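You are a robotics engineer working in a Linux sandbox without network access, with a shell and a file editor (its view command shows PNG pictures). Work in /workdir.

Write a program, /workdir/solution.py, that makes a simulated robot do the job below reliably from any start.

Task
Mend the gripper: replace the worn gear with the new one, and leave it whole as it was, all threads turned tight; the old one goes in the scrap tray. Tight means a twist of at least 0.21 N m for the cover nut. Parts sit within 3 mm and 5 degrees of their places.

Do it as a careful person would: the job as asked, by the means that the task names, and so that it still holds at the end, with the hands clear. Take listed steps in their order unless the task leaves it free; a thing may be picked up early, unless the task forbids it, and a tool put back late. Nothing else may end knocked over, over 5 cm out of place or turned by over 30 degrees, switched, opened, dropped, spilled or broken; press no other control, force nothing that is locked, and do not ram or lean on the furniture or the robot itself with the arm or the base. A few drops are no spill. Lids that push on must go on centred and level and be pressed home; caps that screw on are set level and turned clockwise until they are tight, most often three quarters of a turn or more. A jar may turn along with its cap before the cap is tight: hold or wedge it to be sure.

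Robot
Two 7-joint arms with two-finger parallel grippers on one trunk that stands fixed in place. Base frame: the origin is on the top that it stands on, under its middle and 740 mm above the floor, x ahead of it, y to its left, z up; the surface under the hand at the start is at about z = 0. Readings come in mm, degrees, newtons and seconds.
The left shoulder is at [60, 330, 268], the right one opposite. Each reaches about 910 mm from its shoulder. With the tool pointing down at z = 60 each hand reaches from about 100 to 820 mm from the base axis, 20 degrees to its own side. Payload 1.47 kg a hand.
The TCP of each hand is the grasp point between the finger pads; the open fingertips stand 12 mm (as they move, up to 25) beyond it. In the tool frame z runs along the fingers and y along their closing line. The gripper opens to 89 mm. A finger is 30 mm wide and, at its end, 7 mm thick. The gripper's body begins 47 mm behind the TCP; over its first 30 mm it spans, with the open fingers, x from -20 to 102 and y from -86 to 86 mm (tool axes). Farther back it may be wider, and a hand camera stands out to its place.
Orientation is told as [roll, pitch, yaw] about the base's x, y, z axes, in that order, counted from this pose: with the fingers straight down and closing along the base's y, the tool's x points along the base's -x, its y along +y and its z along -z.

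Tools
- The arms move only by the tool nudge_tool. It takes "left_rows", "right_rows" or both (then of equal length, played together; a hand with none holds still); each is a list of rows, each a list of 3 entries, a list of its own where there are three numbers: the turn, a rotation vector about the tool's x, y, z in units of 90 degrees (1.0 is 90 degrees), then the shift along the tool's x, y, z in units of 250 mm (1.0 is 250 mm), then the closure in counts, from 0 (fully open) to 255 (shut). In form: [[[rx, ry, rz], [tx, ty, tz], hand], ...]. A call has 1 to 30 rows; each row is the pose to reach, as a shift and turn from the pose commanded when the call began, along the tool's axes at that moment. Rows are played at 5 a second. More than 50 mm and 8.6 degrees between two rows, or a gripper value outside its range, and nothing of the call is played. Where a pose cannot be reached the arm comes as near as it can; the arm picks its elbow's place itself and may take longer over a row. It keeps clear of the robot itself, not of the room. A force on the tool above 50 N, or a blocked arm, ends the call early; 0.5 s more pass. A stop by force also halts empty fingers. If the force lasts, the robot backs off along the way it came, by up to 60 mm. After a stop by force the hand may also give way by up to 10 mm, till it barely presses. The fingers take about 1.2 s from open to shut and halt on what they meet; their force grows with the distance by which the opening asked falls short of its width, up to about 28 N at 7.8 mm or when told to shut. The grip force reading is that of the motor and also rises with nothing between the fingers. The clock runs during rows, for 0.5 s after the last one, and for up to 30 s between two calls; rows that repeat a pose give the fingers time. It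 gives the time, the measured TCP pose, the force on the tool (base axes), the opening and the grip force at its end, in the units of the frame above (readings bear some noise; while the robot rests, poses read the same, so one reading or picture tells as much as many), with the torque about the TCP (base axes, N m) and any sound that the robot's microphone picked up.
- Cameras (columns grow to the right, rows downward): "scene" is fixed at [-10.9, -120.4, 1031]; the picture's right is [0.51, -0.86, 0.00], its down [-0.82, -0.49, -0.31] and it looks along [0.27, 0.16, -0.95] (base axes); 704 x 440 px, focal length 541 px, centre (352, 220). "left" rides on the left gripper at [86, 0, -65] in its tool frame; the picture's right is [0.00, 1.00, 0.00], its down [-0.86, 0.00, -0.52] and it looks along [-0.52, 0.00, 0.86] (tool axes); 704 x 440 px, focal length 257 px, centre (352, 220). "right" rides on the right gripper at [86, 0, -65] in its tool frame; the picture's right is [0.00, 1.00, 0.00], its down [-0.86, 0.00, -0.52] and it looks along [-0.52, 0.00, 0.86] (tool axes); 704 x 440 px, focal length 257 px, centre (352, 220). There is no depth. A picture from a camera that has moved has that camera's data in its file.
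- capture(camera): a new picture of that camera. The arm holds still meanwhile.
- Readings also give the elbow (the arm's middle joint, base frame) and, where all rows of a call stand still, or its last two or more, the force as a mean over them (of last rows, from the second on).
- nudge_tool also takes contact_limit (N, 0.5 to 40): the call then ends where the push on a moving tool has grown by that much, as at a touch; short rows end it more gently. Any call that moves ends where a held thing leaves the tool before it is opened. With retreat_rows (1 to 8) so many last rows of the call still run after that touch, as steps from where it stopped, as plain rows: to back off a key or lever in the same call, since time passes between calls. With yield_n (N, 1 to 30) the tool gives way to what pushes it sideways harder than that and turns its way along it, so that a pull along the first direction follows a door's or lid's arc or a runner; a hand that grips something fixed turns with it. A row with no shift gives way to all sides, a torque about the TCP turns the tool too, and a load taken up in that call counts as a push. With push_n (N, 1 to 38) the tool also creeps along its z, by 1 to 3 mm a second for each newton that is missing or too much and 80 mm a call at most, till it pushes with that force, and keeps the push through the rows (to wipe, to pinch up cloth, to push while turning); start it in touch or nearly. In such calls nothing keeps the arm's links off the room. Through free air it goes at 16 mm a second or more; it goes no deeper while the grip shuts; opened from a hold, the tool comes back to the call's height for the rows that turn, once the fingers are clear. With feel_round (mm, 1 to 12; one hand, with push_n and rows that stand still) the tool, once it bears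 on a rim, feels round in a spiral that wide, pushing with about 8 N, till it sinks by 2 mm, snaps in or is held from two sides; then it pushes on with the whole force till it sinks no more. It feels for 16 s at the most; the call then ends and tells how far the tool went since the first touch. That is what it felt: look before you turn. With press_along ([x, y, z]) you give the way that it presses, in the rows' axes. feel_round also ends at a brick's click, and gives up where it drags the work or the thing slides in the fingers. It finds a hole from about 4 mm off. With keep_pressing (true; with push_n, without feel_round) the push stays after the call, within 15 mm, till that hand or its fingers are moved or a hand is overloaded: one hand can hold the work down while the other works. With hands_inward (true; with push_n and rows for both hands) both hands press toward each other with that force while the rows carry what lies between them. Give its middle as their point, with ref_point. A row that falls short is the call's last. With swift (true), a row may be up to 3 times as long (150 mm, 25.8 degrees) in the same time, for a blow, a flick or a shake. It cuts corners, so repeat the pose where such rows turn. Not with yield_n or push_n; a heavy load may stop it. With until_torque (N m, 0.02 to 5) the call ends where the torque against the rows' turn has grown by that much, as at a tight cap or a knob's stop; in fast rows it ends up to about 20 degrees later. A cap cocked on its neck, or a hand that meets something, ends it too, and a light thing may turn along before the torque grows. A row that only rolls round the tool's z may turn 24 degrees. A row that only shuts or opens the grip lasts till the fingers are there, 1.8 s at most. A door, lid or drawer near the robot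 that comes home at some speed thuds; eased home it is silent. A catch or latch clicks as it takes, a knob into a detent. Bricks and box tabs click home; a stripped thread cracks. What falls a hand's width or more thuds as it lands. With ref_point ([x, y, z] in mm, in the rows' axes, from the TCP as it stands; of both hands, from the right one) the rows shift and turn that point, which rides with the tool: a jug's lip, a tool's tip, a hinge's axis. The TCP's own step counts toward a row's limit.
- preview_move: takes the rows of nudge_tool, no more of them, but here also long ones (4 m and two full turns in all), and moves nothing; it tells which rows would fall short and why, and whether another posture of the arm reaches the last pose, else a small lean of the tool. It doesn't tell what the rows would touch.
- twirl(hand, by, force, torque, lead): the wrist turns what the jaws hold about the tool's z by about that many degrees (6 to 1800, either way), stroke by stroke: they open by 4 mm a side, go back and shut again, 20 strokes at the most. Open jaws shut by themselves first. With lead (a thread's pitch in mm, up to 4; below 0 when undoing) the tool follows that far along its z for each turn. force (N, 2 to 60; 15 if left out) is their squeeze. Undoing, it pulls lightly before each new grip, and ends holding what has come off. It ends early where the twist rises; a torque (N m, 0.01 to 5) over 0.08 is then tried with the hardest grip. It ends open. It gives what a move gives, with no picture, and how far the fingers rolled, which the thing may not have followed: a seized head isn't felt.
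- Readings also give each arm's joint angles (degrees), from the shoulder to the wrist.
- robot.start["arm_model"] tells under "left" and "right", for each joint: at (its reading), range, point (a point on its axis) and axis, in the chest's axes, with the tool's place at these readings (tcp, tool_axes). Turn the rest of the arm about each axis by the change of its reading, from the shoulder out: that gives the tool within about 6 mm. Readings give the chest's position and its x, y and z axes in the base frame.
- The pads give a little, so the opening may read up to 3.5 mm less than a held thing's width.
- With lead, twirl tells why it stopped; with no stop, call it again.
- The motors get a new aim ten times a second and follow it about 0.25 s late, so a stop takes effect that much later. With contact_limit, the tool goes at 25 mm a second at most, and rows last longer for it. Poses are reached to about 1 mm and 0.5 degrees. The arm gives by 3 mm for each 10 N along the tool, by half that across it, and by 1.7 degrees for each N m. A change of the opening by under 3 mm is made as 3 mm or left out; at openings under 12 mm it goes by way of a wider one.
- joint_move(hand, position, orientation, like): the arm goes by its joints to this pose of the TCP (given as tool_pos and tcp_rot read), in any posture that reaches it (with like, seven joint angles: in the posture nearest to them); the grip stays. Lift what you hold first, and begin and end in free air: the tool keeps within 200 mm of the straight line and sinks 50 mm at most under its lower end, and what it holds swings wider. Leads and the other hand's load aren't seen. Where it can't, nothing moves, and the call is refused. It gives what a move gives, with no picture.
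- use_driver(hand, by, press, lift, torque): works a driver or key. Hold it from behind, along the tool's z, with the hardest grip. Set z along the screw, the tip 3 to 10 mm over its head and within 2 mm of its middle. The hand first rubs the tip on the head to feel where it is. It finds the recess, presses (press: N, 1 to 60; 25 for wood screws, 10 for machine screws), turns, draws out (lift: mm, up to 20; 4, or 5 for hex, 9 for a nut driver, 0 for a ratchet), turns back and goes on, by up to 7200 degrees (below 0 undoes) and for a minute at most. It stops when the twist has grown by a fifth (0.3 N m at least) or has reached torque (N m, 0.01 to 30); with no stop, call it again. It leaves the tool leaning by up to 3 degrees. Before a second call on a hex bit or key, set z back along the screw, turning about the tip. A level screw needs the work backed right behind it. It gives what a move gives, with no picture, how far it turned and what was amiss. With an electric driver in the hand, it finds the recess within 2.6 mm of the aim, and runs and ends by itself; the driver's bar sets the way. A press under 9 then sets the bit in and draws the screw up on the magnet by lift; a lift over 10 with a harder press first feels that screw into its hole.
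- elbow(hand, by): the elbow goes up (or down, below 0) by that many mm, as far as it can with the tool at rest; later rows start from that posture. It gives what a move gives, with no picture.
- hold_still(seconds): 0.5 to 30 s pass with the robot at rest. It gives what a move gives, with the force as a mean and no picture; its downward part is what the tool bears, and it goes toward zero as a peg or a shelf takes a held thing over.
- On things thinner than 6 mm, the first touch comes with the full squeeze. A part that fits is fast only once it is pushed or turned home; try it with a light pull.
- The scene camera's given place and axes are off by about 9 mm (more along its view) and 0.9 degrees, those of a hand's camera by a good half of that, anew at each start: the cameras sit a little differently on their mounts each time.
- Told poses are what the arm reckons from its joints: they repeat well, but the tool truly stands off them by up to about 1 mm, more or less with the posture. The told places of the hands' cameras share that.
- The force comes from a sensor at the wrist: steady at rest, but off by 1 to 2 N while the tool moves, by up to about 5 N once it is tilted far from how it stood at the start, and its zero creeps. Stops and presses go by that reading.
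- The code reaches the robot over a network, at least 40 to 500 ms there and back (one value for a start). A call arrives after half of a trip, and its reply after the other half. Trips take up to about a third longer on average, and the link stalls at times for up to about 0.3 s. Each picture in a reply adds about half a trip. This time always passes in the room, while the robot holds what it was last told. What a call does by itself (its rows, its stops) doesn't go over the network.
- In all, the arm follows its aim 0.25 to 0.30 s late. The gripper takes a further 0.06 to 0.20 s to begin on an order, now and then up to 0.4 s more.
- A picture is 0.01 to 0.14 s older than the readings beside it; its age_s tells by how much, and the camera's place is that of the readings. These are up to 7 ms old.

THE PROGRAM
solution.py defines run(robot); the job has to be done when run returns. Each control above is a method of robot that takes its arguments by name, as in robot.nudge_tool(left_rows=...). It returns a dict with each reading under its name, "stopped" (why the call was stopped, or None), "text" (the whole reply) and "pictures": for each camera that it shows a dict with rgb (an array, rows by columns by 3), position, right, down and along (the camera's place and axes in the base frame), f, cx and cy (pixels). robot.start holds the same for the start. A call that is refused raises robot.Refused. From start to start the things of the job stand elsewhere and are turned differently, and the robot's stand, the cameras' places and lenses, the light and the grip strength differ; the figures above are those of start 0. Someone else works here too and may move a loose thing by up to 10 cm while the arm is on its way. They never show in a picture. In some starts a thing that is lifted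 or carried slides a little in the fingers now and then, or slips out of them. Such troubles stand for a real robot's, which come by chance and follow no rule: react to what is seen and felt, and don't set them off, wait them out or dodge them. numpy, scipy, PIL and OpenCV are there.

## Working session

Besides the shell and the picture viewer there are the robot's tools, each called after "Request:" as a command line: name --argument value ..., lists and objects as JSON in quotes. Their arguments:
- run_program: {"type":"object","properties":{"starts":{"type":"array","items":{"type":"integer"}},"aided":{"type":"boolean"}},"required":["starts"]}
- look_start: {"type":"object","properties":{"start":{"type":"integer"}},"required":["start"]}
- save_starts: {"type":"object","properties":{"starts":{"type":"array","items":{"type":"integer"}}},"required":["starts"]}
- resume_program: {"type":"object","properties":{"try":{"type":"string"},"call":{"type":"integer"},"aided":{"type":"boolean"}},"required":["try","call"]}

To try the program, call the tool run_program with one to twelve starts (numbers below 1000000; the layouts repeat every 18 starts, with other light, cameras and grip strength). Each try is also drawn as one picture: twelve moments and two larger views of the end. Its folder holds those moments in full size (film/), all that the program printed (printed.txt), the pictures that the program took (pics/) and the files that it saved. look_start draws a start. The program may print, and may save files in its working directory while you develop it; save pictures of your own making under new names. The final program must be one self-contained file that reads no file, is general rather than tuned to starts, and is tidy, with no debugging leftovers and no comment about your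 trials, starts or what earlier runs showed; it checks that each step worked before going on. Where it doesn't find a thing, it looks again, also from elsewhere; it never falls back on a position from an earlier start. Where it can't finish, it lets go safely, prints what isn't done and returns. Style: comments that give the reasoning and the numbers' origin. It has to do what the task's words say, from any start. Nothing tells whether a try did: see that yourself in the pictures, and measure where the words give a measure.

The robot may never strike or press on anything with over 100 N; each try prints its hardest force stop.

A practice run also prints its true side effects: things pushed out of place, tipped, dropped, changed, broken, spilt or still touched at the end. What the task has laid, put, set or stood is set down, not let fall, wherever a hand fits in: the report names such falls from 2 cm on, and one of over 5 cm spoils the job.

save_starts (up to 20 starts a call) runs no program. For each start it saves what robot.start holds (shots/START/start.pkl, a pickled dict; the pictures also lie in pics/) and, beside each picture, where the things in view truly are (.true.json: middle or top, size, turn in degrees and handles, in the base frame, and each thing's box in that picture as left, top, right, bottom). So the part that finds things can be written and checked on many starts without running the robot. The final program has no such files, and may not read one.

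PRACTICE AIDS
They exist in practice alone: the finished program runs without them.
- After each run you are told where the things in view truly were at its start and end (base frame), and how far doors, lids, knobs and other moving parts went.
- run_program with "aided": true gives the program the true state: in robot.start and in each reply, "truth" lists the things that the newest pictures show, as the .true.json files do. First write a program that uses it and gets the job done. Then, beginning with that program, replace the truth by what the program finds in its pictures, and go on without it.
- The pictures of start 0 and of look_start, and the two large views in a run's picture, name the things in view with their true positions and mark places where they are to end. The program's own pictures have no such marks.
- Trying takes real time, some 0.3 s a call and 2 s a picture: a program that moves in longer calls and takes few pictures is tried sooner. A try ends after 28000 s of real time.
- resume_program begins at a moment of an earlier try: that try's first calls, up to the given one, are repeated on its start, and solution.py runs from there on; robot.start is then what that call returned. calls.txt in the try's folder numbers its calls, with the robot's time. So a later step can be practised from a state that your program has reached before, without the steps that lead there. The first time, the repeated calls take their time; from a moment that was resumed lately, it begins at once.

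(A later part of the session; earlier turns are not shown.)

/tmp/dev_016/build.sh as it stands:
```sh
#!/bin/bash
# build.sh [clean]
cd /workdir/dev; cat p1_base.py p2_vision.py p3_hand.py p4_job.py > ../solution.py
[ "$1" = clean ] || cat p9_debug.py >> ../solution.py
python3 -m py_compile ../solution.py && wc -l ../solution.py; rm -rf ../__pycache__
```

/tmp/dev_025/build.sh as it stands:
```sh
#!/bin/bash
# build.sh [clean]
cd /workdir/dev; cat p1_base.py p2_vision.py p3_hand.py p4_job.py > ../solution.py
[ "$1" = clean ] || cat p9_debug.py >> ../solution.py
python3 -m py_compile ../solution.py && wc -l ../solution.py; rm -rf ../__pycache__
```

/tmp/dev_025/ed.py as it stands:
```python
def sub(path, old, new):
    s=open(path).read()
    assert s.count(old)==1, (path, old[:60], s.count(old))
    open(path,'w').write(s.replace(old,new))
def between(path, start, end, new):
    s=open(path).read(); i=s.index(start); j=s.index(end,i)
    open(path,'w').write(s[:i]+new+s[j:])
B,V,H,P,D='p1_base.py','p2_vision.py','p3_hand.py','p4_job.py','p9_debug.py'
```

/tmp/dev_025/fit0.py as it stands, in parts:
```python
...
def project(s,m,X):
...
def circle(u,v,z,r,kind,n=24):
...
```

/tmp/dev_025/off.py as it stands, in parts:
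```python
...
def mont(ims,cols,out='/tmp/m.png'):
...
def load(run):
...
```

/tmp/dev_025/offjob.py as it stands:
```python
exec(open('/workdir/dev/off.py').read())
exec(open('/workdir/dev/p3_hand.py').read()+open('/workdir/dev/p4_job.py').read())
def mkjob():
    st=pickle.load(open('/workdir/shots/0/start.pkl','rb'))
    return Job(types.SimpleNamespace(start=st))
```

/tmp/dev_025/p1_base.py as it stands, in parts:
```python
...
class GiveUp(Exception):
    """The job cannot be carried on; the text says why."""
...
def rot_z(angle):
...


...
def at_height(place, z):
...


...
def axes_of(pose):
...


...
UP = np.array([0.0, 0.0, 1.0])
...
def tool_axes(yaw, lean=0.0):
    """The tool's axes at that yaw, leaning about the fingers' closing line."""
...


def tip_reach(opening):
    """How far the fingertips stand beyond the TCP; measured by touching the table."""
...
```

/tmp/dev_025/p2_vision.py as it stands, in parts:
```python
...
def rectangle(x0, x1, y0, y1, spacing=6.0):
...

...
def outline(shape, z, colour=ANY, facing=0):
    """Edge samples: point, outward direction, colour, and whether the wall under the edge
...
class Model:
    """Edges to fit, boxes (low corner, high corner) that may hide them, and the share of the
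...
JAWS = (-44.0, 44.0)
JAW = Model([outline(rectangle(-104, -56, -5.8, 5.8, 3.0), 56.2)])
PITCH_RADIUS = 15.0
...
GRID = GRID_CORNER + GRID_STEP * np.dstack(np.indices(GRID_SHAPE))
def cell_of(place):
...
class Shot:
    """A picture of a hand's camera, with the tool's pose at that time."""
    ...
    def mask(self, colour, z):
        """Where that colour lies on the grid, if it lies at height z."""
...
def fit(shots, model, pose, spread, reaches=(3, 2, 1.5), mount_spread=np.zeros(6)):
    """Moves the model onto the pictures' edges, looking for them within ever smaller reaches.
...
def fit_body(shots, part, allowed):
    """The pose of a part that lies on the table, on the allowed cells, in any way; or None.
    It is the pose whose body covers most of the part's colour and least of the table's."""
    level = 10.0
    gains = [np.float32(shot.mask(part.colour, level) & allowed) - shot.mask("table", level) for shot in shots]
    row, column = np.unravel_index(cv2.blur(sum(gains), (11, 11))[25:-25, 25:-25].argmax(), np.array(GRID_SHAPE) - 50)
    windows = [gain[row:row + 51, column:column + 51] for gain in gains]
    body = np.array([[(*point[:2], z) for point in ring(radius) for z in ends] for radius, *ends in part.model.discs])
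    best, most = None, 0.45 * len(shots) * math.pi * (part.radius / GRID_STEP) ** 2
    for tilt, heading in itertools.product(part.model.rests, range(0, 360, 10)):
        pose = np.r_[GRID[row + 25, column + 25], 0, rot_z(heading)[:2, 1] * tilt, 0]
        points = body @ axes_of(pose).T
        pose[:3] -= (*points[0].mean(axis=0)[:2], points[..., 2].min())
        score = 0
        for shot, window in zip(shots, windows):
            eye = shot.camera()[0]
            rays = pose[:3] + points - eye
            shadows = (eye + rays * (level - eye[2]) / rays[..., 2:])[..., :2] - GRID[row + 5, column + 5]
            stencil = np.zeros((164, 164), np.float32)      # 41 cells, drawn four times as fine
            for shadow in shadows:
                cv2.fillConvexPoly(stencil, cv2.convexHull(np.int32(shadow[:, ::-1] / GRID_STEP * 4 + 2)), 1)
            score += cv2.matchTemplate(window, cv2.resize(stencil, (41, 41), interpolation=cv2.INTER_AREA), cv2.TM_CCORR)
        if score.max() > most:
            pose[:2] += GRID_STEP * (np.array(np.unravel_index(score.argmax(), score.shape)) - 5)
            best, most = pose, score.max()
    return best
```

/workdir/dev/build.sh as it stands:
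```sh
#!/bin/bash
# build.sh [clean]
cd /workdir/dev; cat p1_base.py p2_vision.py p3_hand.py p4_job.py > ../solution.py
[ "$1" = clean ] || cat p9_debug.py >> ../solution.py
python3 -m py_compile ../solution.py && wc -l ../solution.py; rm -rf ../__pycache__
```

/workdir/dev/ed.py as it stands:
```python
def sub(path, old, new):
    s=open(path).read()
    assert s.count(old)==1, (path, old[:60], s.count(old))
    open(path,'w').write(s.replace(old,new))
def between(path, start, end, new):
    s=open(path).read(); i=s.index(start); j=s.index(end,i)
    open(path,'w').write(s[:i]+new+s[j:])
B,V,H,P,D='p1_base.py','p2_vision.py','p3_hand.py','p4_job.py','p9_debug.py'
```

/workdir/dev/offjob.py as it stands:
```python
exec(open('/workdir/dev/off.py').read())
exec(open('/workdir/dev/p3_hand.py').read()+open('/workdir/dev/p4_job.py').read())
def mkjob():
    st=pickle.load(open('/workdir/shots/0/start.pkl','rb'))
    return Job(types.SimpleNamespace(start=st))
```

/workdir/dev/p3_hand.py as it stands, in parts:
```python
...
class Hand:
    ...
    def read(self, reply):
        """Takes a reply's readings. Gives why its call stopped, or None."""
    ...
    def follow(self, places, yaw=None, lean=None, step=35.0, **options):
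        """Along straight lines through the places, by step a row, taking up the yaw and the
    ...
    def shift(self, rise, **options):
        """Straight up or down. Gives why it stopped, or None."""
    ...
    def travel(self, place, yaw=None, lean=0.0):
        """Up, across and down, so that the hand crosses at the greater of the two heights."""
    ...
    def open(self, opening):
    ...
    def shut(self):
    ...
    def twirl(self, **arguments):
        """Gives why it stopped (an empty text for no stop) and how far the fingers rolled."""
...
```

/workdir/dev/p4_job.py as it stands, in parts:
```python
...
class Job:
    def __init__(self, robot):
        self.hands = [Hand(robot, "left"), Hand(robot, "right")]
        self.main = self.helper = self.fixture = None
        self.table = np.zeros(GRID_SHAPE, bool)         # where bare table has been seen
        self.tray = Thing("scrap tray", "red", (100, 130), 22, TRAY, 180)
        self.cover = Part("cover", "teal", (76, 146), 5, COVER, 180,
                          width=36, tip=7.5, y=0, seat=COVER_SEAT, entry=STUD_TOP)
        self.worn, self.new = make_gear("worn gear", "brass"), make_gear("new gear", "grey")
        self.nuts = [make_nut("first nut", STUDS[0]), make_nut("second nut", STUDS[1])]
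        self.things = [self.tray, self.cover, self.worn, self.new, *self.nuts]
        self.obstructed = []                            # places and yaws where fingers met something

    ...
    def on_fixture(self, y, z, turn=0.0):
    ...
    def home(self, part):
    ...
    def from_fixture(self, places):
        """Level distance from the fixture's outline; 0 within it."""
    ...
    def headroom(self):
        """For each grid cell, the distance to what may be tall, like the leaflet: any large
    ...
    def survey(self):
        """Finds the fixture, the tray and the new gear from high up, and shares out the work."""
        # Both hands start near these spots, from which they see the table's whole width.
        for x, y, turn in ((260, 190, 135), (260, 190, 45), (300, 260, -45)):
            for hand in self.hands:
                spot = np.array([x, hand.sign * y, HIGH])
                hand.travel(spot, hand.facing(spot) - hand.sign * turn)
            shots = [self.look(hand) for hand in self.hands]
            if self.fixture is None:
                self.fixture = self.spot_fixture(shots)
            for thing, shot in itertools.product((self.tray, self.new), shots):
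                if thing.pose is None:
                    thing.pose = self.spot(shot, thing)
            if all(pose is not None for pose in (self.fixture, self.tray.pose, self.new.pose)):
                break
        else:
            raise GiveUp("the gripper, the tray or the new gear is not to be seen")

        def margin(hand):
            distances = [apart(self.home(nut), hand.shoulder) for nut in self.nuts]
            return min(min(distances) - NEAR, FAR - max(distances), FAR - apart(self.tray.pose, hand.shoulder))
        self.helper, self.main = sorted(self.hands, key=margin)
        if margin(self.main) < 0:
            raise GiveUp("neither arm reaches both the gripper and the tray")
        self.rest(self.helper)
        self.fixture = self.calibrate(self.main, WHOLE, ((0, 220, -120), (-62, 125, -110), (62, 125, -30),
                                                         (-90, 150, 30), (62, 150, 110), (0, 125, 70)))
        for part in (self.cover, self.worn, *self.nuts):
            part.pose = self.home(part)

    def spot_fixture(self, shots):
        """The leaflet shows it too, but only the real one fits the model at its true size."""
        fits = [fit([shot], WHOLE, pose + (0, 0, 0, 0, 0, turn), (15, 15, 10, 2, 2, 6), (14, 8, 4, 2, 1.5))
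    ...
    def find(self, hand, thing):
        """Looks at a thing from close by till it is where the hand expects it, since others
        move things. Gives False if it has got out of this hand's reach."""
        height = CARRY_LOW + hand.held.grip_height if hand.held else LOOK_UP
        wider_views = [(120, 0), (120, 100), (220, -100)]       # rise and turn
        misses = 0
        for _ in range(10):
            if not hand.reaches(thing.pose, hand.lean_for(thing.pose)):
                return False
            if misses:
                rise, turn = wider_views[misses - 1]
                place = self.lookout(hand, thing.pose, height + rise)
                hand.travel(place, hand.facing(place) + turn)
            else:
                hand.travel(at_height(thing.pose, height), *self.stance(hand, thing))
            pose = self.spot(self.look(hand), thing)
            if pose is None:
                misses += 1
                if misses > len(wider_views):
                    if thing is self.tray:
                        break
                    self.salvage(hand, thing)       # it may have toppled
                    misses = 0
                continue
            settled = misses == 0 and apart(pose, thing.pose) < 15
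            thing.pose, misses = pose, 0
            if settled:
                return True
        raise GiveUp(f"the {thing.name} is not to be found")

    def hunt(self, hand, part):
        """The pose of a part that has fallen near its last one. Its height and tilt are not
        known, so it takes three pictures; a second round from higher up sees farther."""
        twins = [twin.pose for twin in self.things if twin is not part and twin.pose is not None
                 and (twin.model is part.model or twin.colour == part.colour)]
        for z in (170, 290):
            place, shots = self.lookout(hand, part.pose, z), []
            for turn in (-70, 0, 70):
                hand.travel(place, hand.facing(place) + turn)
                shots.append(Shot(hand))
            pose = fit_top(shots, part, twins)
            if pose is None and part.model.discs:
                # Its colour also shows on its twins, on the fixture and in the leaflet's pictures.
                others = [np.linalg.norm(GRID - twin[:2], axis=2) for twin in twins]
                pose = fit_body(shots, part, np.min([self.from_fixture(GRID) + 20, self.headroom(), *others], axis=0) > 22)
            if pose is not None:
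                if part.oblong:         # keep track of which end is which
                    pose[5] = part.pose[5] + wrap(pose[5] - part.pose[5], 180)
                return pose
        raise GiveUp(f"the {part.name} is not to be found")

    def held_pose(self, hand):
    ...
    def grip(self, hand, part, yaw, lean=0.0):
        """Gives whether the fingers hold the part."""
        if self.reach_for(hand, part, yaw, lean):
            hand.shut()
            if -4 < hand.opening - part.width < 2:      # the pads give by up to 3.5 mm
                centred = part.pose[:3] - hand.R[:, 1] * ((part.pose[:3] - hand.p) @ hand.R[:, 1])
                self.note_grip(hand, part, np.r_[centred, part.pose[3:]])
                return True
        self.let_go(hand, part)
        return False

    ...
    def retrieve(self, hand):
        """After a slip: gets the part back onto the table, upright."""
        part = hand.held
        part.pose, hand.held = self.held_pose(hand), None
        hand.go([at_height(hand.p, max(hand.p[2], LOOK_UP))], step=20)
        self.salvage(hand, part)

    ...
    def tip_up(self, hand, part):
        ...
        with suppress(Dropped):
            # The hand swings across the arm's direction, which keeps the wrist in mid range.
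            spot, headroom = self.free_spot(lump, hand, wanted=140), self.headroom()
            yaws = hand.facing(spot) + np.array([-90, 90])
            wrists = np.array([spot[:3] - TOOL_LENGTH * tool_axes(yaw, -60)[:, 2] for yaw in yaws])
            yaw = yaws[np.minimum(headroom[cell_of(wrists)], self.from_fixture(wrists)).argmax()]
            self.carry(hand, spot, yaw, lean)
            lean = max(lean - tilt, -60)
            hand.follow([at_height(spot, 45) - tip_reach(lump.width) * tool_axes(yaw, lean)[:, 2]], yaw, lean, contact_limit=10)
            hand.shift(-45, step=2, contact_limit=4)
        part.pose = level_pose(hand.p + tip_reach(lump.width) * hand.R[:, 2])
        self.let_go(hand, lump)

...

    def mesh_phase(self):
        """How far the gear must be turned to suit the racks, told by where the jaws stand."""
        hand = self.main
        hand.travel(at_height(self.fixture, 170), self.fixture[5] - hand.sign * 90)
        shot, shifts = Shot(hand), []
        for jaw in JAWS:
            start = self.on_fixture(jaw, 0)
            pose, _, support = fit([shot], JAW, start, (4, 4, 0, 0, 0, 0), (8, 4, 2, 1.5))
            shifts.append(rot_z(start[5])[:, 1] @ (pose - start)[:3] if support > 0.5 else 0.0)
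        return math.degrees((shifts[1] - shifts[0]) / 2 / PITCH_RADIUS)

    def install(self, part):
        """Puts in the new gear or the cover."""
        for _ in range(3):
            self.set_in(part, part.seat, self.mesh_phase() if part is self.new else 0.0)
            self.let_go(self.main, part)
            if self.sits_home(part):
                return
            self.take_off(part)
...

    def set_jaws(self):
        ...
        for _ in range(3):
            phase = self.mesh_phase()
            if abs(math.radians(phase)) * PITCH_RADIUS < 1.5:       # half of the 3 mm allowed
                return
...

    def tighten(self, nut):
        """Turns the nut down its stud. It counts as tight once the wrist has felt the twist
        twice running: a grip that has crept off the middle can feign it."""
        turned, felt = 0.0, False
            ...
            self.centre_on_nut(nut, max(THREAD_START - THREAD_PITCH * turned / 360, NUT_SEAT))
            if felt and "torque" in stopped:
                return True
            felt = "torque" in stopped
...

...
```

```bash
cd /workdir/dev; cat > /tmp/e.py <<'EOF'
exec(open('ed.py').read())
sub(P,'''        hand.shut()
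        if hand.shift(7, step=2, contact_limit=10):
''','''        hand.shut()
        # The thread's very end can cling, unless the nut is turned and pulled at once.
        if hand.follow([hand.aim_p + 4 * UP], hand.yaw + 60, contact_limit=10) or hand.shift(5, contact_limit=10):
''')
sub(P,"or hand.shift(5, contact_limit=10):","or hand.shift(5, step=2, contact_limit=10):")
sub(P,'''        if hand.follow([hand.aim_p + 4 * UP], hand.yaw + 60, contact_limit=10) or hand.shift(5, step=2, contact_limit=10):
''','''        if (hand.follow([hand.aim_p + 4 * UP], hand.yaw + 60, contact_limit=10)
                or hand.shift(5, step=2, contact_limit=10)):
''')
between(P,'    def mesh_phase(self):','    def install(self, part):','''    def mesh_phase(self):
        """How far the gear must be turned to suit the racks, told by where the jaws stand."""
        hand = self.main
        for z, turn in ((170, 90), (150, 60), (200, 110)):
            hand.travel(at_height(self.fixture, z), self.fixture[5] - hand.sign * turn)
            shot = Shot(hand)
            poses, _, supports = zip(*(fit([shot], JAW, self.on_fixture(jaw, 0), (4, 4, 0, 0, 0, 0), (8, 4, 2, 1.5))
                                       for jaw in JAWS))
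            if min(supports) > JAW.enough:
                span = rot_z(self.fixture[5])[:, 1] @ (poses[1] - poses[0])[:3]
                return math.degrees((span - (JAWS[1] - JAWS[0])) / 2 / PITCH_RADIUS)
        raise GiveUp("the gripper's jaws are not to be seen")

''')
sub(B,"JAW = Model([outline(rectangle(-104, -56, -5.8, 5.8, 3.0), 56.2)])","JAW = Model([outline(rectangle(-104, -56, -5.8, 5.8, 3.0), 56.2)], enough=0.45)")
sub(P,"            phase = self.mesh_phase()\n","            phase = self.mesh_phase() - self.first_phase\n")
sub(P,'''            part.pose = self.home(part)

    def spot_fixture''','''            part.pose = self.home(part)
        self.first_phase = self.mesh_phase()

    def spot_fixture''')
sub(P,"        self.main = self.helper = self.fixture = None\n","        self.main = self.helper = self.fixture = self.first_phase = None\n")
sub(P,'''        """Turns the nut down its stud. It counts as tight once the wrist has felt the twist
        twice running: a grip that has crept off the middle can feign it."""''','''        """Turns the nut down its stud. Fingers that have crept off its middle or onto the cover
        can feign the twist. So it must be felt again, within one stroke of a centred grip."""''')
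sub(P,'''            if felt and "torque" in stopped:
''','''            if felt and "torque" in stopped and rolled < 70:
''')
sub(P,'''        for _ in range(10):
            stopped, rolled = self.main.twirl(by=1800''','''        for _ in range(12):
            stopped, rolled = self.main.twirl(by=1800''')
sub(P,'''                pose = fit_body(shots, part, np.min([self.from_fixture(GRID) + 20, self.headroom(), *others], axis=0) > 22)
''','''                clearance = np.min([self.from_fixture(GRID) + 20, self.headroom(), *others], axis=0)
                pose = fit_body(shots, part, clearance > 22)
''')
sub(P,'''            hand.follow([at_height(spot, 45) - tip_reach(lump.width) * tool_axes(yaw, lean)[:, 2]], yaw, lean, contact_limit=10)
''','''            place = at_height(spot, 45) - tip_reach(lump.width) * tool_axes(yaw, lean)[:, 2]
            hand.follow([place], yaw, lean, contact_limit=10)
''')
sub(P,'''        held = self.held_pose(hand)
        shot.screens.append((held[:3], axes_of(held), np.array([[(*(-part.size / 2), 0), (*(part.size / 2), part.height)]])))
''','''        held, box = self.held_pose(hand), [(*(-part.size / 2), 0), (*(part.size / 2), part.height)]
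        shot.screens.append((held[:3], axes_of(held), np.array([box])))
''')
sub(V,'''            score += cv2.matchTemplate(window, cv2.resize(stencil, (41, 41), interpolation=cv2.INTER_AREA), cv2.TM_CCORR)
''','''            stencil = cv2.resize(stencil, (41, 41), interpolation=cv2.INTER_AREA)
            score += cv2.matchTemplate(window, stencil, cv2.TM_CCORR)
''')
EOF
python3 /tmp/e.py; ./build.sh;  awk 'length>120{print FILENAME": "FNR": "length}' p[1-4]*.py
cat > /tmp/unused.py <<'EOF'
import ast,re,sys
src=''.join(open(f'/workdir/dev/{f}').read() for f in ('p1_base.py','p2_vision.py','p3_hand.py','p4_job.py'))
t=ast.parse(src)
names=set()
for n in ast.walk(t):
    if isinstance(n,(ast.FunctionDef,ast.ClassDef)): names.add(n.name)
    if isinstance(n,ast.Name) and isinstance(n.ctx,ast.Store): names.add(n.id)
    if isinstance(n,ast.Attribute) and isinstance(n.ctx,ast.Store): names.add(n.attr)
    if isinstance(n,ast.alias): names.add(n.asname or n.name)
    if isinstance(n,ast.arg): names.add(n.arg)
loads={n.id for n in ast.walk(t) if isinstance(n,ast.Name) and isinstance(n.ctx,ast.Load)}|{n.attr for n in ast.walk(t) if isinstance(n,ast.Attribute) and isinstance(n.ctx,ast.Load)}
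print(names-loads)
# per function unused locals
for f in ast.walk(t):
    if isinstance(f,ast.FunctionDef):
        st={n.id for n in ast.walk(f) if isinstance(n,ast.Name) and isinstance(n.ctx,ast.Store)}|{a.arg for a in f.args.args}
        ld={n.id for n in ast.walk(f) if isinstance(n,ast.Name) and isinstance(n.ctx,ast.Load)}
        u=st-ld-{'_','self'}
        if u: print(f.name,u)
EOF
python3 /tmp/unused.py
```

```text
1436 ../solution.py
p2_vision.py: 332: 121
p4_job.py: 331: 123
p4_job.py: 535: 128
p4_job.py: 571: 125
{'run', '_'}Traceback (most recent call last):
  File "/tmp/e.py", line 27, in <module>
    sub(B,"JAW = Model([outline(rectangle(-104, -56, -5.8, 5.8, 3.0), 56.2)])","JAW = Model([outline(rectangle(-104, -56, -5.8, 5.8, 3.0), 56.2)], enough=0.45)")
    ~~~^^^^^^^^^^^^^^^^^^^^^^^^^^^^^^^^^^^^^^^^^^^^^^^^^^^^^^^^^^^^^^^^^^^^^^^^^^^^^^^^^^^^^^^^^^^^^^^^^^^^^^^^^^^^^^^^^^^^^^^^^^^^^^^^^^^^^^^^^^^^^^^^^^^^^^^^^^
  File "<string>", line 3, in sub
AssertionError: ('p1_base.py', 'JAW = Model([outline(rectangle(-104, -56, -5.8, 5.8, 3.0), 5', 0)
```

```bash
cd /workdir/dev; python3 - <<'EOF'
s=open('/tmp/e.py').read()
i=s.index('sub(B,"JAW = Model')
open('/tmp/e2.py','w').write("exec(open('ed.py').read())\n"+s[i:].replace('sub(B,"JAW','sub(V,"JAW'))
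EOF
python3 /tmp/e2.py; ./build.sh;  awk 'length>120{print FILENAME": "FNR": "length}' p[1-4]*.py; python3 /tmp/unused.py; diff /tmp/sol_029.py ../solution.py
```

```text
1440 ../solution.py
{'run', '_'}
182c182
< JAW = Model([outline(rectangle(-104, -56, -5.8, 5.8, 3.0), 56.2)])
---
> JAW = Model([outline(rectangle(-104, -56, -5.8, 5.8, 3.0), 56.2)], enough=0.45)
425c425,426
<             score += cv2.matchTemplate(window, cv2.resize(stencil, (41, 41), interpolation=cv2.INTER_AREA), cv2.TM_CCORR)
---
>             stencil = cv2.resize(stencil, (41, 41), interpolation=cv2.INTER_AREA)
>             score += cv2.matchTemplate(window, stencil, cv2.TM_CCORR)
639c640
<         self.main = self.helper = self.fixture = None
---
>         self.main = self.helper = self.fixture = self.first_phase = None
812a814
>         self.first_phase = self.mesh_phase()
912c914,915
<                 pose = fit_body(shots, part, np.min([self.from_fixture(GRID) + 20, self.headroom(), *others], axis=0) > 22)
---
>                 clearance = np.min([self.from_fixture(GRID) + 20, self.headroom(), *others], axis=0)
>                 pose = fit_body(shots, part, clearance > 22)
1116c1119,1120
<             hand.follow([at_height(spot, 45) - tip_reach(lump.width) * tool_axes(yaw, lean)[:, 2]], yaw, lean, contact_limit=10)
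---
>             place = at_height(spot, 45) - tip_reach(lump.width) * tool_axes(yaw, lean)[:, 2]
>             hand.follow([place], yaw, lean, contact_limit=10)
1151,1152c1155,1156
<         held = self.held_pose(hand)
<         shot.screens.append((held[:3], axes_of(held), np.array([[(*(-part.size / 2), 0), (*(part.size / 2), part.height)]])))
---
>         held, box = self.held_pose(hand), [(*(-part.size / 2), 0), (*(part.size / 2), part.height)]
>         shot.screens.append((held[:3], axes_of(held), np.array([box])))
1192c1196,1198
<         if hand.shift(7, step=2, contact_limit=10):
---
>         # The thread's very end can cling, unless the nut is turned and pulled at once.
>         if (hand.follow([hand.aim_p + 4 * UP], hand.yaw + 60, contact_limit=10)
>                 or hand.shift(5, step=2, contact_limit=10)):
1259,1265c1265,1273
<         hand.travel(at_height(self.fixture, 170), self.fixture[5] - hand.sign * 90)
<         shot, shifts = Shot(hand), []
<         for jaw in JAWS:
<             start = self.on_fixture(jaw, 0)
<             pose, _, support = fit([shot], JAW, start, (4, 4, 0, 0, 0, 0), (8, 4, 2, 1.5))
<             shifts.append(rot_z(start[5])[:, 1] @ (pose - start)[:3] if support > 0.5 else 0.0)
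<         return math.degrees((shifts[1] - shifts[0]) / 2 / PITCH_RADIUS)
---
>         for z, turn in ((170, 90), (150, 60), (200, 110)):
>             hand.travel(at_height(self.fixture, z), self.fixture[5] - hand.sign * turn)
>             shot = Shot(hand)
>             poses, _, supports = zip(*(fit([shot], JAW, self.on_fixture(jaw, 0), (4, 4, 0, 0, 0, 0), (8, 4, 2, 1.5))
>                                        for jaw in JAWS))
>             if min(supports) > JAW.enough:
>                 span = rot_z(self.fixture[5])[:, 1] @ (poses[1] - poses[0])[:3]
>                 return math.degrees((span - (JAWS[1] - JAWS[0])) / 2 / PITCH_RADIUS)
>         raise GiveUp("the gripper's jaws are not to be seen")
1281c1289
<             phase = self.mesh_phase()
---
>             phase = self.mesh_phase() - self.first_phase
1291,1292c1299,1300
<         """Turns the nut down its stud. It counts as tight once the wrist has felt the twist
<         twice running: a grip that has crept off the middle can feign it."""
---
>         """Turns the nut down its stud. Fingers that have crept off its middle or onto the cover
>         can feign the twist. So it must be felt again, within one stroke of a centred grip."""
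1294c1302
<         for _ in range(10):
---
>         for _ in range(12):
1298c1306
<             if felt and "torque" in stopped:
---
>             if felt and "torque" in stopped and rolled < 70:
```

Request:
run_program --starts '[64,65,66,67,68,69,70,71,72,73,74,75]'

```text
start 64: the program ran to its end; ended at 1329 s after 268 calls; force stops 0; side effects: none; picture: runs/033_start64/film.png
truly, at the start (base frame, mm): short jaw middle [216.0, 102.0, 46.0], turned -90.0 degrees; long jaw middle [237.0, 137.0, 46.0], turned -90.0 degrees; new gear middle [365.0, 341.0, 11.0], turned 43.0 degrees; gripper cover middle [275.0, 120.0, 60.0], turned -90.0 degrees; cover nut middle [275.0, 182.0, 63.0], turned -90.0 degrees; cover nut middle [275.0, 58.0, 63.0], turned -90.0 degrees; grip scrap top [235.0, -260.0, 4.0], turned -90.0 degrees; gripper leaflet middle [548.0, 56.0, 133.0], turned -85.0 degrees
truly, at the end (base frame, mm): short jaw middle [216.0, 103.0, 46.0], turned -90.0 degrees; long jaw middle [237.0, 137.0, 46.0], turned -90.0 degrees; new gear middle [275.0, 120.0, 50.0], turned 149.0 degrees; gripper cover middle [275.0, 120.0, 60.0], turned -90.0 degrees; cover nut middle [275.0, 182.0, 62.0], turned 4.0 degrees; cover nut middle [275.0, 58.0, 62.0], turned -46.0 degrees; worn gear middle [236.0, -260.0, 15.0], turned -123.0 degrees; grip scrap top [236.0, -260.0, 4.0], turned -90.0 degrees; gripper leaflet middle [548.0, 56.0, 133.0], turned -85.0 degrees
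calls 268 t 1329.1

start 65: the program ran to its end; ended at 1114 s after 201 calls; force stops 0; side effects: none; picture: runs/033_start65/film.png
truly, at the start (base frame, mm): short jaw middle [316.0, 103.0, 46.0], turned -90.0 degrees; long jaw middle [336.0, 137.0, 46.0], turned -90.0 degrees; new gear middle [201.0, 129.0, 11.0], turned 149.0 degrees; gripper cover middle [375.0, 120.0, 60.0], turned -90.0 degrees; cover nut middle [375.0, 182.0, 63.0], turned -90.0 degrees; cover nut middle [375.0, 58.0, 63.0], turned -90.0 degrees; grip scrap top [335.0, -260.0, 4.0], turned -90.0 degrees; gripper leaflet middle [612.0, 53.0, 133.0], turned -94.0 degrees; scrap tray middle [335.0, -260.0, 15.0], turned -90.0 degrees
truly, at the end (base frame, mm): short jaw middle [316.0, 102.0, 46.0], turned -90.0 degrees; long jaw middle [336.0, 137.0, 46.0], turned -90.0 degrees; new gear middle [375.0, 120.0, 50.0], turned 60.0 degrees; gripper cover middle [375.0, 121.0, 60.0], turned -90.0 degrees; cover nut middle [375.0, 182.0, 62.0], turned -172.0 degrees; cover nut middle [375.0, 58.0, 62.0], turned 15.0 degrees; worn gear middle [335.0, -260.0, 15.0], turned -131.0 degrees; grip scrap top [335.0, -260.0, 4.0], turned -90.0 degrees; gripper leaflet middle [612.0, 53.0, 133.0], turned -94.0 degrees
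calls 201 t 1113.6

start 66: the program ran to its end; ended at 1394 s after 237 calls; force stops 0; side effects: none; picture: runs/033_start66/film.png
truly, at the start (base frame, mm): short jaw middle [316.0, 102.0, 46.0], turned -90.0 degrees; long jaw middle [337.0, 137.0, 46.0], turned -90.0 degrees; new gear middle [397.0, 278.0, 11.0], turned 144.0 degrees; gripper cover middle [375.0, 120.0, 60.0], turned -90.0 degrees; cover nut middle [375.0, 182.0, 63.0], turned -90.0 degrees; cover nut middle [375.0, 58.0, 63.0], turned -90.0 degrees; grip scrap top [335.0, -260.0, 4.0], turned -90.0 degrees; gripper leaflet middle [590.0, 6.0, 133.0], turned -110.0 degrees; scrap tray middle [335.0, -260.0, 15.0], turned -90.0 degrees
truly, at the end (base frame, mm): short jaw middle [316.0, 102.0, 46.0], turned -90.0 degrees; long jaw middle [337.0, 137.0, 46.0], turned -90.0 degrees; new gear middle [375.0, 120.0, 50.0], turned 150.0 degrees; gripper cover middle [375.0, 119.0, 60.0], turned -90.0 degrees; cover nut middle [276.0, 260.0, 8.0], turned -164.0 degrees; cover nut middle [375.0, 58.0, 67.0], turned -93.0 degrees; worn gear middle [336.0, -260.0, 15.0], turned -130.0 degrees; grip scrap top [335.0, -260.0, 4.0], turned -90.0 degrees; gripper leaflet middle [590.0, 6.0, 133.0], turned -110.0 degrees; scrap tray middle [335.0, -260.0, 15.0], turned -90.0 degrees
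Stopped: the first nut is stuck. Not done: screw on the first nut, screw on the second nut.
calls 237 t 1393.5

start 67: the program ran to its end; ended at 1138 s after 212 calls; force stops 0; side effects: none; picture: runs/033_start67/film.png
truly, at the start (base frame, mm): short jaw middle [166.0, 153.0, 46.0], turned -90.0 degrees; long jaw middle [186.0, 187.0, 46.0], turned -90.0 degrees; new gear middle [218.0, 417.0, 11.0], turned 174.0 degrees; gripper cover middle [225.0, 170.0, 60.0], turned -90.0 degrees; cover nut middle [225.0, 232.0, 63.0], turned -90.0 degrees; cover nut middle [225.0, 108.0, 63.0], turned -90.0 degrees; grip scrap top [185.0, -210.0, 4.0], turned -90.0 degrees; gripper leaflet middle [440.0, 273.0, 133.0], turned -81.0 degrees
truly, at the end (base frame, mm): short jaw middle [166.0, 154.0, 46.0], turned -89.0 degrees; long jaw middle [187.0, 186.0, 46.0], turned -91.0 degrees; new gear middle [225.0, 170.0, 50.0], turned 80.0 degrees; gripper cover middle [225.0, 170.0, 60.0], turned -90.0 degrees; cover nut middle [225.0, 232.0, 62.0], turned 113.0 degrees; cover nut middle [225.0, 108.0, 62.0], turned -4.0 degrees; worn gear middle [189.0, -211.0, 15.0], turned -120.0 degrees; grip scrap top [185.0, -210.0, 4.0], turned -90.0 degrees; gripper leaflet middle [440.0, 273.0, 133.0], turned -81.0 degrees
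calls 212 t 1138.0

start 68: the program ran to its end; ended at 1178 s after 221 calls; force stops 0; side effects: none; picture: runs/033_start68/film.png
truly, at the start (base frame, mm): short jaw middle [316.0, 102.0, 46.0], turned -90.0 degrees; long jaw middle [337.0, 137.0, 46.0], turned -90.0 degrees; new gear middle [268.0, 311.0, 11.0], turned -1.0 degrees; gripper cover middle [375.0, 120.0, 60.0], turned -90.0 degrees; cover nut middle [375.0, 182.0, 63.0], turned -90.0 degrees; cover nut middle [375.0, 58.0, 63.0], turned -90.0 degrees; grip scrap top [335.0, -260.0, 4.0], turned -90.0 degrees; scrap tray middle [335.0, -260.0, 15.0], turned -90.0 degrees; gripper leaflet middle [609.0, 114.0, 133.0], turned -87.0 degrees
truly, at the end (base frame, mm): short jaw middle [316.0, 102.0, 46.0], turned -90.0 degrees; long jaw middle [337.0, 137.0, 46.0], turned -90.0 degrees; new gear middle [375.0, 120.0, 50.0], turned -29.0 degrees; gripper cover middle [375.0, 120.0, 60.0], turned -90.0 degrees; cover nut middle [375.0, 182.0, 62.0], turned 65.0 degrees; cover nut middle [375.0, 58.0, 62.0], turned -33.0 degrees; worn gear middle [335.0, -260.0, 15.0], turned -130.0 degrees; grip scrap top [335.0, -260.0, 4.0], turned -90.0 degrees; gripper leaflet middle [609.0, 114.0, 133.0], turned -87.0 degrees
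calls 221 t 1177.6

start 69: the program ran to its end; ended at 1260 s after 256 calls; force stops 0; side effects: none; picture: runs/033_start69/film.png
truly, at the start (base frame, mm): short jaw middle [216.0, 153.0, 46.0], turned -90.0 degrees; long jaw middle [236.0, 187.0, 46.0], turned -90.0 degrees; new gear middle [253.0, 401.0, 11.0], turned 114.0 degrees; gripper cover middle [275.0, 170.0, 60.0], turned -90.0 degrees; cover nut middle [275.0, 232.0, 63.0], turned -90.0 degrees; cover nut middle [275.0, 108.0, 63.0], turned -90.0 degrees; grip scrap top [235.0, -210.0, 4.0], turned -90.0 degrees; gripper leaflet middle [515.0, 267.0, 133.0], turned -82.0 degrees; scrap tray middle [235.0, -210.0, 15.0], turned -90.0 degrees
truly, at the end (base frame, mm): short jaw middle [216.0, 152.0, 46.0], turned -90.0 degrees; long jaw middle [236.0, 187.0, 46.0], turned -90.0 degrees; new gear middle [275.0, 170.0, 50.0], turned 60.0 degrees; gripper cover middle [275.0, 170.0, 60.0], turned -90.0 degrees; cover nut middle [275.0, 232.0, 62.0], turned -82.0 degrees; cover nut middle [275.0, 108.0, 62.0], turned -120.0 degrees; worn gear middle [235.0, -217.0, 15.0], turned -123.0 degrees; grip scrap top [235.0, -210.0, 4.0], turned -90.0 degrees; gripper leaflet middle [515.0, 267.0, 133.0], turned -82.0 degrees
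calls 256 t 1259.6

start 70: the program ran to its end; ended at 28 s after 14 calls; force stops 0; side effects: none; picture: runs/033_start70/film.png
truly, at the start (base frame, mm): short jaw middle [316.0, 102.0, 46.0], turned -90.0 degrees; long jaw middle [337.0, 137.0, 46.0], turned -90.0 degrees; new gear middle [446.0, 615.0, 11.0], turned -159.0 degrees; gripper cover middle [375.0, 120.0, 60.0], turned -90.0 degrees; cover nut middle [375.0, 182.0, 63.0], turned -90.0 degrees; cover nut middle [375.0, 58.0, 63.0], turned -90.0 degrees; grip scrap top [335.0, -260.0, 4.0], turned -90.0 degrees; gripper leaflet middle [609.0, 77.0, 133.0], turned -102.0 degrees; scrap tray middle [335.0, -260.0, 15.0], turned -90.0 degrees
truly, at the end (base frame, mm): short jaw middle [316.0, 102.0, 46.0], turned -90.0 degrees; long jaw middle [337.0, 137.0, 46.0], turned -90.0 degrees; new gear middle [446.0, 615.0, 11.0], turned -159.0 degrees; gripper cover middle [375.0, 120.0, 60.0], turned -90.0 degrees; cover nut middle [375.0, 182.0, 63.0], turned -90.0 degrees; cover nut middle [375.0, 58.0, 63.0], turned -90.0 degrees; grip scrap top [335.0, -260.0, 4.0], turned -90.0 degrees; scrap tray middle [335.0, -260.0, 15.0], turned -90.0 degrees
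Stopped: the gripper, the tray or the new gear is not to be seen. Not done: find the things, fetch the new gear, take off the first nut, take off the second nut, take off the cover, scrap the worn gear, put in the new gear, check the jaws, put on the cover, screw on the first nut, screw on the second nut.
calls 14 t 26.8

start 71: the program ran to its end; ended at 1067 s after 203 calls; force stops 0; side effects: none; picture: runs/033_start71/film.png
truly, at the start (base frame, mm): short jaw middle [216.0, 102.0, 46.0], turned -90.0 degrees; long jaw middle [237.0, 137.0, 46.0], turned -90.0 degrees; new gear middle [208.0, 364.0, 11.0], turned -133.0 degrees; gripper cover middle [275.0, 120.0, 60.0], turned -90.0 degrees; cover nut middle [275.0, 182.0, 63.0], turned -90.0 degrees; cover nut middle [275.0, 58.0, 63.0], turned -90.0 degrees; grip scrap top [235.0, -260.0, 4.0], turned -90.0 degrees; gripper leaflet middle [544.0, -6.0, 133.0], turned -89.0 degrees
truly, at the end (base frame, mm): short jaw middle [216.0, 102.0, 46.0], turned -90.0 degrees; long jaw middle [237.0, 137.0, 46.0], turned -90.0 degrees; new gear middle [275.0, 120.0, 50.0], turned 180.0 degrees; gripper cover middle [275.0, 120.0, 60.0], turned -90.0 degrees; cover nut middle [275.0, 182.0, 62.0], turned -177.0 degrees; cover nut middle [275.0, 58.0, 62.0], turned -48.0 degrees; worn gear middle [236.0, -260.0, 15.0], turned -130.0 degrees; grip scrap top [235.0, -260.0, 4.0], turned -90.0 degrees; gripper leaflet middle [544.0, -6.0, 133.0], turned -89.0 degrees
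calls 203 t 1067.0

start 72: the program ran to its end; ended at 1044 s after 208 calls; force stops 0; side effects: none; picture: runs/033_start72/film.png
truly, at the start (base frame, mm): short jaw middle [316.0, 102.0, 46.0], turned -90.0 degrees; long jaw middle [337.0, 137.0, 46.0], turned -90.0 degrees; new gear middle [202.0, 304.0, 11.0], turned -178.0 degrees; gripper cover middle [375.0, 120.0, 60.0], turned -90.0 degrees; cover nut middle [375.0, 182.0, 63.0], turned -90.0 degrees; cover nut middle [375.0, 58.0, 63.0], turned -90.0 degrees; grip scrap top [335.0, -260.0, 4.0], turned -90.0 degrees; gripper leaflet middle [608.0, 202.0, 133.0], turned -84.0 degrees; scrap tray middle [335.0, -260.0, 15.0], turned -90.0 degrees
truly, at the end (base frame, mm): short jaw middle [316.0, 102.0, 46.0], turned -90.0 degrees; long jaw middle [337.0, 137.0, 46.0], turned -90.0 degrees; new gear middle [375.0, 120.0, 50.0], turned 150.0 degrees; gripper cover middle [375.0, 120.0, 60.0], turned -90.0 degrees; cover nut middle [375.0, 182.0, 62.0], turned -172.0 degrees; cover nut middle [375.0, 58.0, 62.0], turned 89.0 degrees; worn gear middle [335.0, -260.0, 15.0], turned -131.0 degrees; grip scrap top [335.0, -260.0, 4.0], turned -90.0 degrees; gripper leaflet middle [608.0, 202.0, 133.0], turned -84.0 degrees
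calls 208 t 1043.9

start 73: the program ran to its end; ended at 769 s after 210 calls; force stops 0; side effects: none; picture: runs/033_start73/film.png
truly, at the start (base frame, mm): short jaw middle [292.0, -128.0, 46.0], turned -45.0 degrees; long jaw middle [282.0, -89.0, 46.0], turned -45.0 degrees; new gear middle [153.0, 227.0, 11.0], turned 8.0 degrees; gripper cover middle [322.0, -74.0, 60.0], turned -45.0 degrees; cover nut middle [278.0, -30.0, 63.0], turned -45.0 degrees; cover nut middle [366.0, -118.0, 63.0], turned -45.0 degrees; grip scrap top [562.0, -371.0, 4.0], turned -45.0 degrees; scrap tray middle [562.0, -371.0, 15.0], turned -45.0 degrees; gripper leaflet middle [566.0, 13.0, 133.0], turned -58.0 degrees
truly, at the end (base frame, mm): short jaw middle [292.0, -128.0, 46.0], turned -45.0 degrees; long jaw middle [282.0, -89.0, 46.0], turned -45.0 degrees; new gear middle [251.0, 53.0, 11.0], turned 1.0 degrees; gripper cover middle [352.0, -264.0, 11.0], turned -135.0 degrees; cover nut middle [202.0, 7.0, 8.0], turned 136.0 degrees; cover nut middle [421.0, -174.0, 8.0], turned 136.0 degrees; worn gear middle [564.0, -371.0, 15.0], turned -88.0 degrees; grip scrap top [562.0, -371.0, 4.0], turned -45.0 degrees; scrap tray middle [562.0, -371.0, 15.0], turned -45.0 degrees; gripper leaflet middle [566.0, 13.0, 133.0], turned -58.0 degrees
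Stopped: the worn gear does not get into the tray. Not done: scrap the worn gear, put in the new gear, check the jaws, put on the cover, screw on the first nut, screw on the second nut.
calls 210 t 768.6

start 74: the program ran to its end; ended at 1260 s after 230 calls; force stops 0; side effects: none; picture: runs/033_start74/film.png
truly, at the start (base frame, mm): short jaw middle [216.0, 102.0, 46.0], turned -90.0 degrees; long jaw middle [237.0, 137.0, 46.0], turned -90.0 degrees; new gear middle [285.0, 369.0, 11.0], turned 107.0 degrees; gripper cover middle [275.0, 120.0, 60.0], turned -90.0 degrees; cover nut middle [275.0, 182.0, 63.0], turned -90.0 degrees; cover nut middle [275.0, 58.0, 63.0], turned -90.0 degrees; grip scrap top [235.0, -260.0, 4.0], turned -90.0 degrees; gripper leaflet middle [512.0, 87.0, 133.0], turned -88.0 degrees
truly, at the end (base frame, mm): short jaw middle [216.0, 102.0, 46.0], turned -90.0 degrees; long jaw middle [237.0, 137.0, 46.0], turned -90.0 degrees; new gear middle [275.0, 120.0, 50.0], turned 89.0 degrees; gripper cover middle [275.0, 120.0, 60.0], turned -91.0 degrees; cover nut middle [275.0, 182.0, 62.0], turned -169.0 degrees; cover nut middle [275.0, 58.0, 62.0], turned -75.0 degrees; worn gear middle [236.0, -259.0, 15.0], turned -131.0 degrees; grip scrap top [235.0, -260.0, 4.0], turned -90.0 degrees; gripper leaflet middle [512.0, 87.0, 133.0], turned -88.0 degrees
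calls 230 t 1260.3

start 75: the program ran to its end; ended at 1160 s after 217 calls; force stops 0; side effects: none; picture: runs/033_start75/film.png
truly, at the start (base frame, mm): short jaw middle [216.0, 102.0, 46.0], turned -90.0 degrees; long jaw middle [237.0, 137.0, 46.0], turned -90.0 degrees; new gear middle [361.0, 267.0, 11.0], turned -174.0 degrees; gripper cover middle [275.0, 120.0, 60.0], turned -90.0 degrees; cover nut middle [275.0, 182.0, 63.0], turned -90.0 degrees; cover nut middle [275.0, 58.0, 63.0], turned -90.0 degrees; grip scrap top [235.0, -260.0, 4.0], turned -90.0 degrees; gripper leaflet middle [558.0, 19.0, 133.0], turned -88.0 degrees; scrap tray middle [235.0, -260.0, 15.0], turned -90.0 degrees
truly, at the end (base frame, mm): short jaw middle [216.0, 102.0, 46.0], turned -90.0 degrees; long jaw middle [237.0, 137.0, 46.0], turned -90.0 degrees; new gear middle [275.0, 120.0, 50.0], turned -147.0 degrees; gripper cover middle [275.0, 120.0, 60.0], turned -90.0 degrees; cover nut middle [275.0, 182.0, 62.0], turned -59.0 degrees; cover nut middle [275.0, 58.0, 62.0], turned -49.0 degrees; worn gear middle [241.0, -258.0, 15.0], turned -132.0 degrees; grip scrap top [235.0, -260.0, 4.0], turned -90.0 degrees; gripper leaflet middle [558.0, 19.0, 133.0], turned -88.0 degrees
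calls 217 t 1159.8
```

```bash
cd /workdir; python3 dev/sum.py 033 | cut -c1-330; cut -c1-170 runs/033_start70/log.txt | grep -v "nudge" | head -50
```

```text
033_start64 g 22.7 -870 -880 -560H -870 -870 -600H 1050 1050 83T 168T 117T 1T 1060 1060 230T 21T
      25:bring_near 115:grip=False 117:find=False 117:bring_near 147:insert=False 160:retrieve 162:hunt
033_start65 g 28.5 -910 -910 -520H -910 -900 -360H 1060 1060 62T 1T 1080 1080 20T 10T
      118:retrieve 120:hunt
033_start66 g 21.5 -870 -910 -550H -910 -900 -360H 1050 1060 164T 444T 881 759 -911 -910 -519
      23:bring_near 136:retrieve 138:hunt 189:tighten=False 202:pull_off 206:retrieve 208:hunt 220:retrieve 222:hunt 234:! lift_out GiveUp('the first nut is stuck')
033_start67 g 28.9 -870 -910 -550H -910 -910 -520 1050 1050 83T 0T 1080 1080 16T 51T
      24:bring_near 74:pull_off
033_start68 g 28.9 -870 -910 -550H -910 -900 -360H 1050 1060 63T 14T 1080 1080 10T 20T
      25:bring_near 137:retrieve 139:hunt
033_start69 g 21.6 -870 -910 -550H -910 -900 -360H 1050 1050 85T 311T 190T 1T 1080 1080 50T 1T
      25:bring_near 142:sits_in_hand=False 142:insert=False 174:retrieve 176:hunt 191:grip=False
033_start70 g 0.2 
      14:! survey GiveUp('the gripper, the tray or the new gear is not to be seen')
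033_start71 g 28.5 -870 -880 -560H -870 -870 -510H 1050 1050 83T 1T 1060 1060 62T 21T
      22:bring_near
033_start72 g 28.4 -880 -910 -550 -910 -900 -360H 1050 1060 108T 54T 1080 1080 11T 11T
      23:bring_near 57:pull_off
033_start73 g 28.7 -870 -870 -600H -870 -870 -600
      25:bring_near 70:pull_off 106:lies_in_tray=False 125:lies_in_tray=False 145:lies_in_tray=False 165:lies_in_tray=False 189:lies_in_tray=False 208:lies_in_tray=False 208:! scrap_worn_gear GiveUp('the worn gear does not get into the tray')
033_start74 g 26.5 -880 -920 -540 -910 -910 -370H 1050 1050 82T 50T 1060 1060 300T 20T
      25:bring_near 59:pull_off 151:insert=False
033_start75 g 28.5 -870 -880 -560H -870 -870 -510H 1040 1050 83T 80T 1T 1060 1060 108T 17T
      23:bring_near
   0    0.0  > survey () 
   6    7.2    > spot_fixture ((shot5,shot6)) 
   6    7.2        fit (shot5) ['WHOLE'] [375.72 120.16   4.32  -0.05  -1.89 180.33] d [-0.66  1.68  4.32 -0.05 -1.89  1.55] sup 0.48 
   6    7.2        fit (shot5) ['WHOLE'] [373.77 120.05   4.86  -0.01  -0.7  360.3 ] d [-2.6   1.57  4.86 -0.01 -0.7   1.52] sup 0.75 
   6    7.2        fit (shot6) ['WHOLE'] [388.26 124.11 -17.49   0.34  -1.13   0.21] d [  9.26  14.11 -17.49   0.34  -1.13   0.21] sup 0.70 
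   6    7.2        fit (shot6) ['WHOLE'] [393.95 129.   -23.22   1.19  -2.71 180.67] d [ 14.95  19.   -23.22   1.19  -2.71   0.67] sup 0.42 
   6    7.2    < spot_fixture [373.77 120.05   0.     0.     0.   360.3 ]
   6    7.2    > spot (shot5,scrap tray) 
   6    7.2        fit (shot5) ['TRAY'] [ 336.86 -264.37    0.      0.      0.     -0.09] d [-1.6  -0.06  0.    0.    0.   -1.28] sup 0.57 
   6    7.2    < spot [ 336.86 -264.37    0.      0.      0.     -0.09]
   6    7.2    > spot (shot5,new gear) 
   6    7.2        fit (shot5) ['GEAR'] [618.4  -86.02   0.     0.     0.    68.18] d [-2.09  1.25  0.    0.    0.    3.49] sup 0.31 
   6    7.2        fit (shot5) ['GEAR'] [487.27 111.79   0.     0.     0.   158.65] d [ 3.27 -3.21  0.    0.    0.    2.08] sup 0.44 
   6    7.2    > spot (shot6,new gear) 
   6    7.2        fit (shot6) ['GEAR'] [ 673.36 -494.74    0.      0.      0.     31.63] d [ 1.58  0.81  0.    0.    0.   -3.36] sup 0.30 
   6    7.2        fit (shot6) ['GEAR'] [486.58 140.48   0.     0.     0.   132.24] d [-0.42 -0.02  0.    0.    0.    2.24] sup 0.46 
   6    7.2        fit (shot6) ['GEAR'] [ 150.4  -729.05    0.      0.      0.     98.83] d [-1.11 -0.34  0.    0.    0.    0.63] sup 0.11 
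  10   16.6    > spot (shot9,new gear) 
  10   16.6        fit (shot9) ['GEAR'] [474.33 121.15   0.     0.     0.    -8.29] d [0.33 0.15 0.   0.   0.   1.71] sup 0.29 
  10   16.6    > spot (shot10,new gear) 
  10   16.6        fit (shot10) ['GEAR'] [ -62.1  -552.3     0.      0.      0.     52.77] d [-0.66  1.22  0.    0.    0.    0.06] sup 0.36 
  10   16.6        fit (shot10) ['GEAR'] [ -76.55 -580.59    0.      0.      0.     58.98] d [ 2.45 -0.09  0.    0.    0.    0.55] sup 0.05 
  14   26.8    > spot (shot13,new gear) 
  14   26.8    > spot (shot14,new gear) 
  14   26.8  ! survey GiveUp('the gripper, the tray or the new gear is not to be seen')
  14   26.8  > stand_down () 
```

```bash
cd /workdir; cat > /tmp/a.py <<'EOF'
exec(open('/workdir/dev/offjob.py').read())
S=load('033_start70')
ims=[]
for s in S:
    if s.r['side']!='left': continue
    s.hand.table_tint=S[-2].r['tint'] if S[-2].r['side']=='left' else S[-1].r['tint']
    P=np.array([446,615,8.])
    px=s.project(P); print(s.r['n'],px,s.hand.table_tint)
    log=np.log(cv2.GaussianBlur(s.rgb,(0,0),0.8)+6); a=log[...,1]-log[...,0]-s.hand.table_tint[0]; b=log[...,1]-log[...,2]-s.hand.table_tint[1]
    x,y=px.round().astype(int)
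    im=s.raw.copy()
    if 0<x<704 and 0<y<440:
        m=s.mask('grey',8); r,c=cell_of(P); w=m[r-20:r+21,c-20:c+21]; print('mask cells',w.sum())
        print('a',a[y-6:y+7:2,x-6:x+7:2].round(2)); print('b',b[y-6:y+7:2,x-6:x+7:2].round(2)); print(s.rgb[y,x])
        cv2.circle(im,(int(x),int(y)),22,(255,0,255),1)
    ims.append(im)
mont(ims,2,'/tmp/m.png')
EOF
python3 /tmp/a.py
```

```text
5 [531.42 251.71] (np.float32(0.27051926), np.float32(0.12824059))
mask cells 315
a [[ 0.02 -0.01 -0.06 -0.12 -0.17 -0.19 -0.19]
 [-0.01 -0.08 -0.15 -0.22 -0.24 -0.25 -0.25]
 [-0.08 -0.17 -0.23 -0.25 -0.25 -0.25 -0.25]
 [-0.13 -0.22 -0.25 -0.25 -0.24 -0.24 -0.24]
 [-0.12 -0.23 -0.25 -0.25 -0.24 -0.24 -0.24]
 [-0.06 -0.19 -0.24 -0.25 -0.24 -0.25 -0.25]
 [-0.01 -0.11 -0.19 -0.21 -0.22 -0.24 -0.25]]
b [[ 0.02  0.01 -0.   -0.02 -0.04 -0.05 -0.05]
 [ 0.01 -0.01 -0.02 -0.05 -0.06 -0.07 -0.07]
 [-0.01 -0.03 -0.06 -0.07 -0.07 -0.06 -0.06]
 [-0.02 -0.06 -0.07 -0.07 -0.06 -0.05 -0.05]
 [-0.02 -0.06 -0.07 -0.06 -0.05 -0.06 -0.07]
 [-0.   -0.05 -0.07 -0.06 -0.05 -0.07 -0.07]
 [ 0.01 -0.02 -0.05 -0.06 -0.05 -0.07 -0.07]]
[116.53 118.45 111.31]
9 [245.35 293.14] (np.float32(0.27051926), np.float32(0.12824059))
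mask cells 333
a [[ 0.   -0.01 -0.03 -0.03 -0.03 -0.    0.02]
 [-0.04 -0.1  -0.14 -0.15 -0.14 -0.1  -0.04]
 [-0.13 -0.21 -0.23 -0.23 -0.23 -0.2  -0.13]
 [-0.19 -0.24 -0.24 -0.24 -0.24 -0.24 -0.21]
 [-0.21 -0.24 -0.24 -0.23 -0.23 -0.24 -0.24]
 [-0.21 -0.24 -0.25 -0.25 -0.23 -0.23 -0.22]
 [-0.22 -0.24 -0.25 -0.25 -0.23 -0.19 -0.13]]
b [[ 0.02  0.01 -0.    0.   -0.    0.01  0.02]
 [ 0.   -0.01 -0.02 -0.03 -0.04 -0.02 -0.  ]
 [-0.03 -0.05 -0.06 -0.06 -0.06 -0.05 -0.03]
 [-0.05 -0.06 -0.06 -0.06 -0.07 -0.07 -0.06]
 [-0.05 -0.06 -0.06 -0.06 -0.06 -0.07 -0.07]
 [-0.05 -0.07 -0.07 -0.07 -0.07 -0.07 -0.07]
 [-0.06 -0.07 -0.07 -0.07 -0.07 -0.05 -0.03]]
[95.24 98.35 92.08]
13 [ 116.24 -179.16] (np.float32(0.27051926), np.float32(0.12824059))
```

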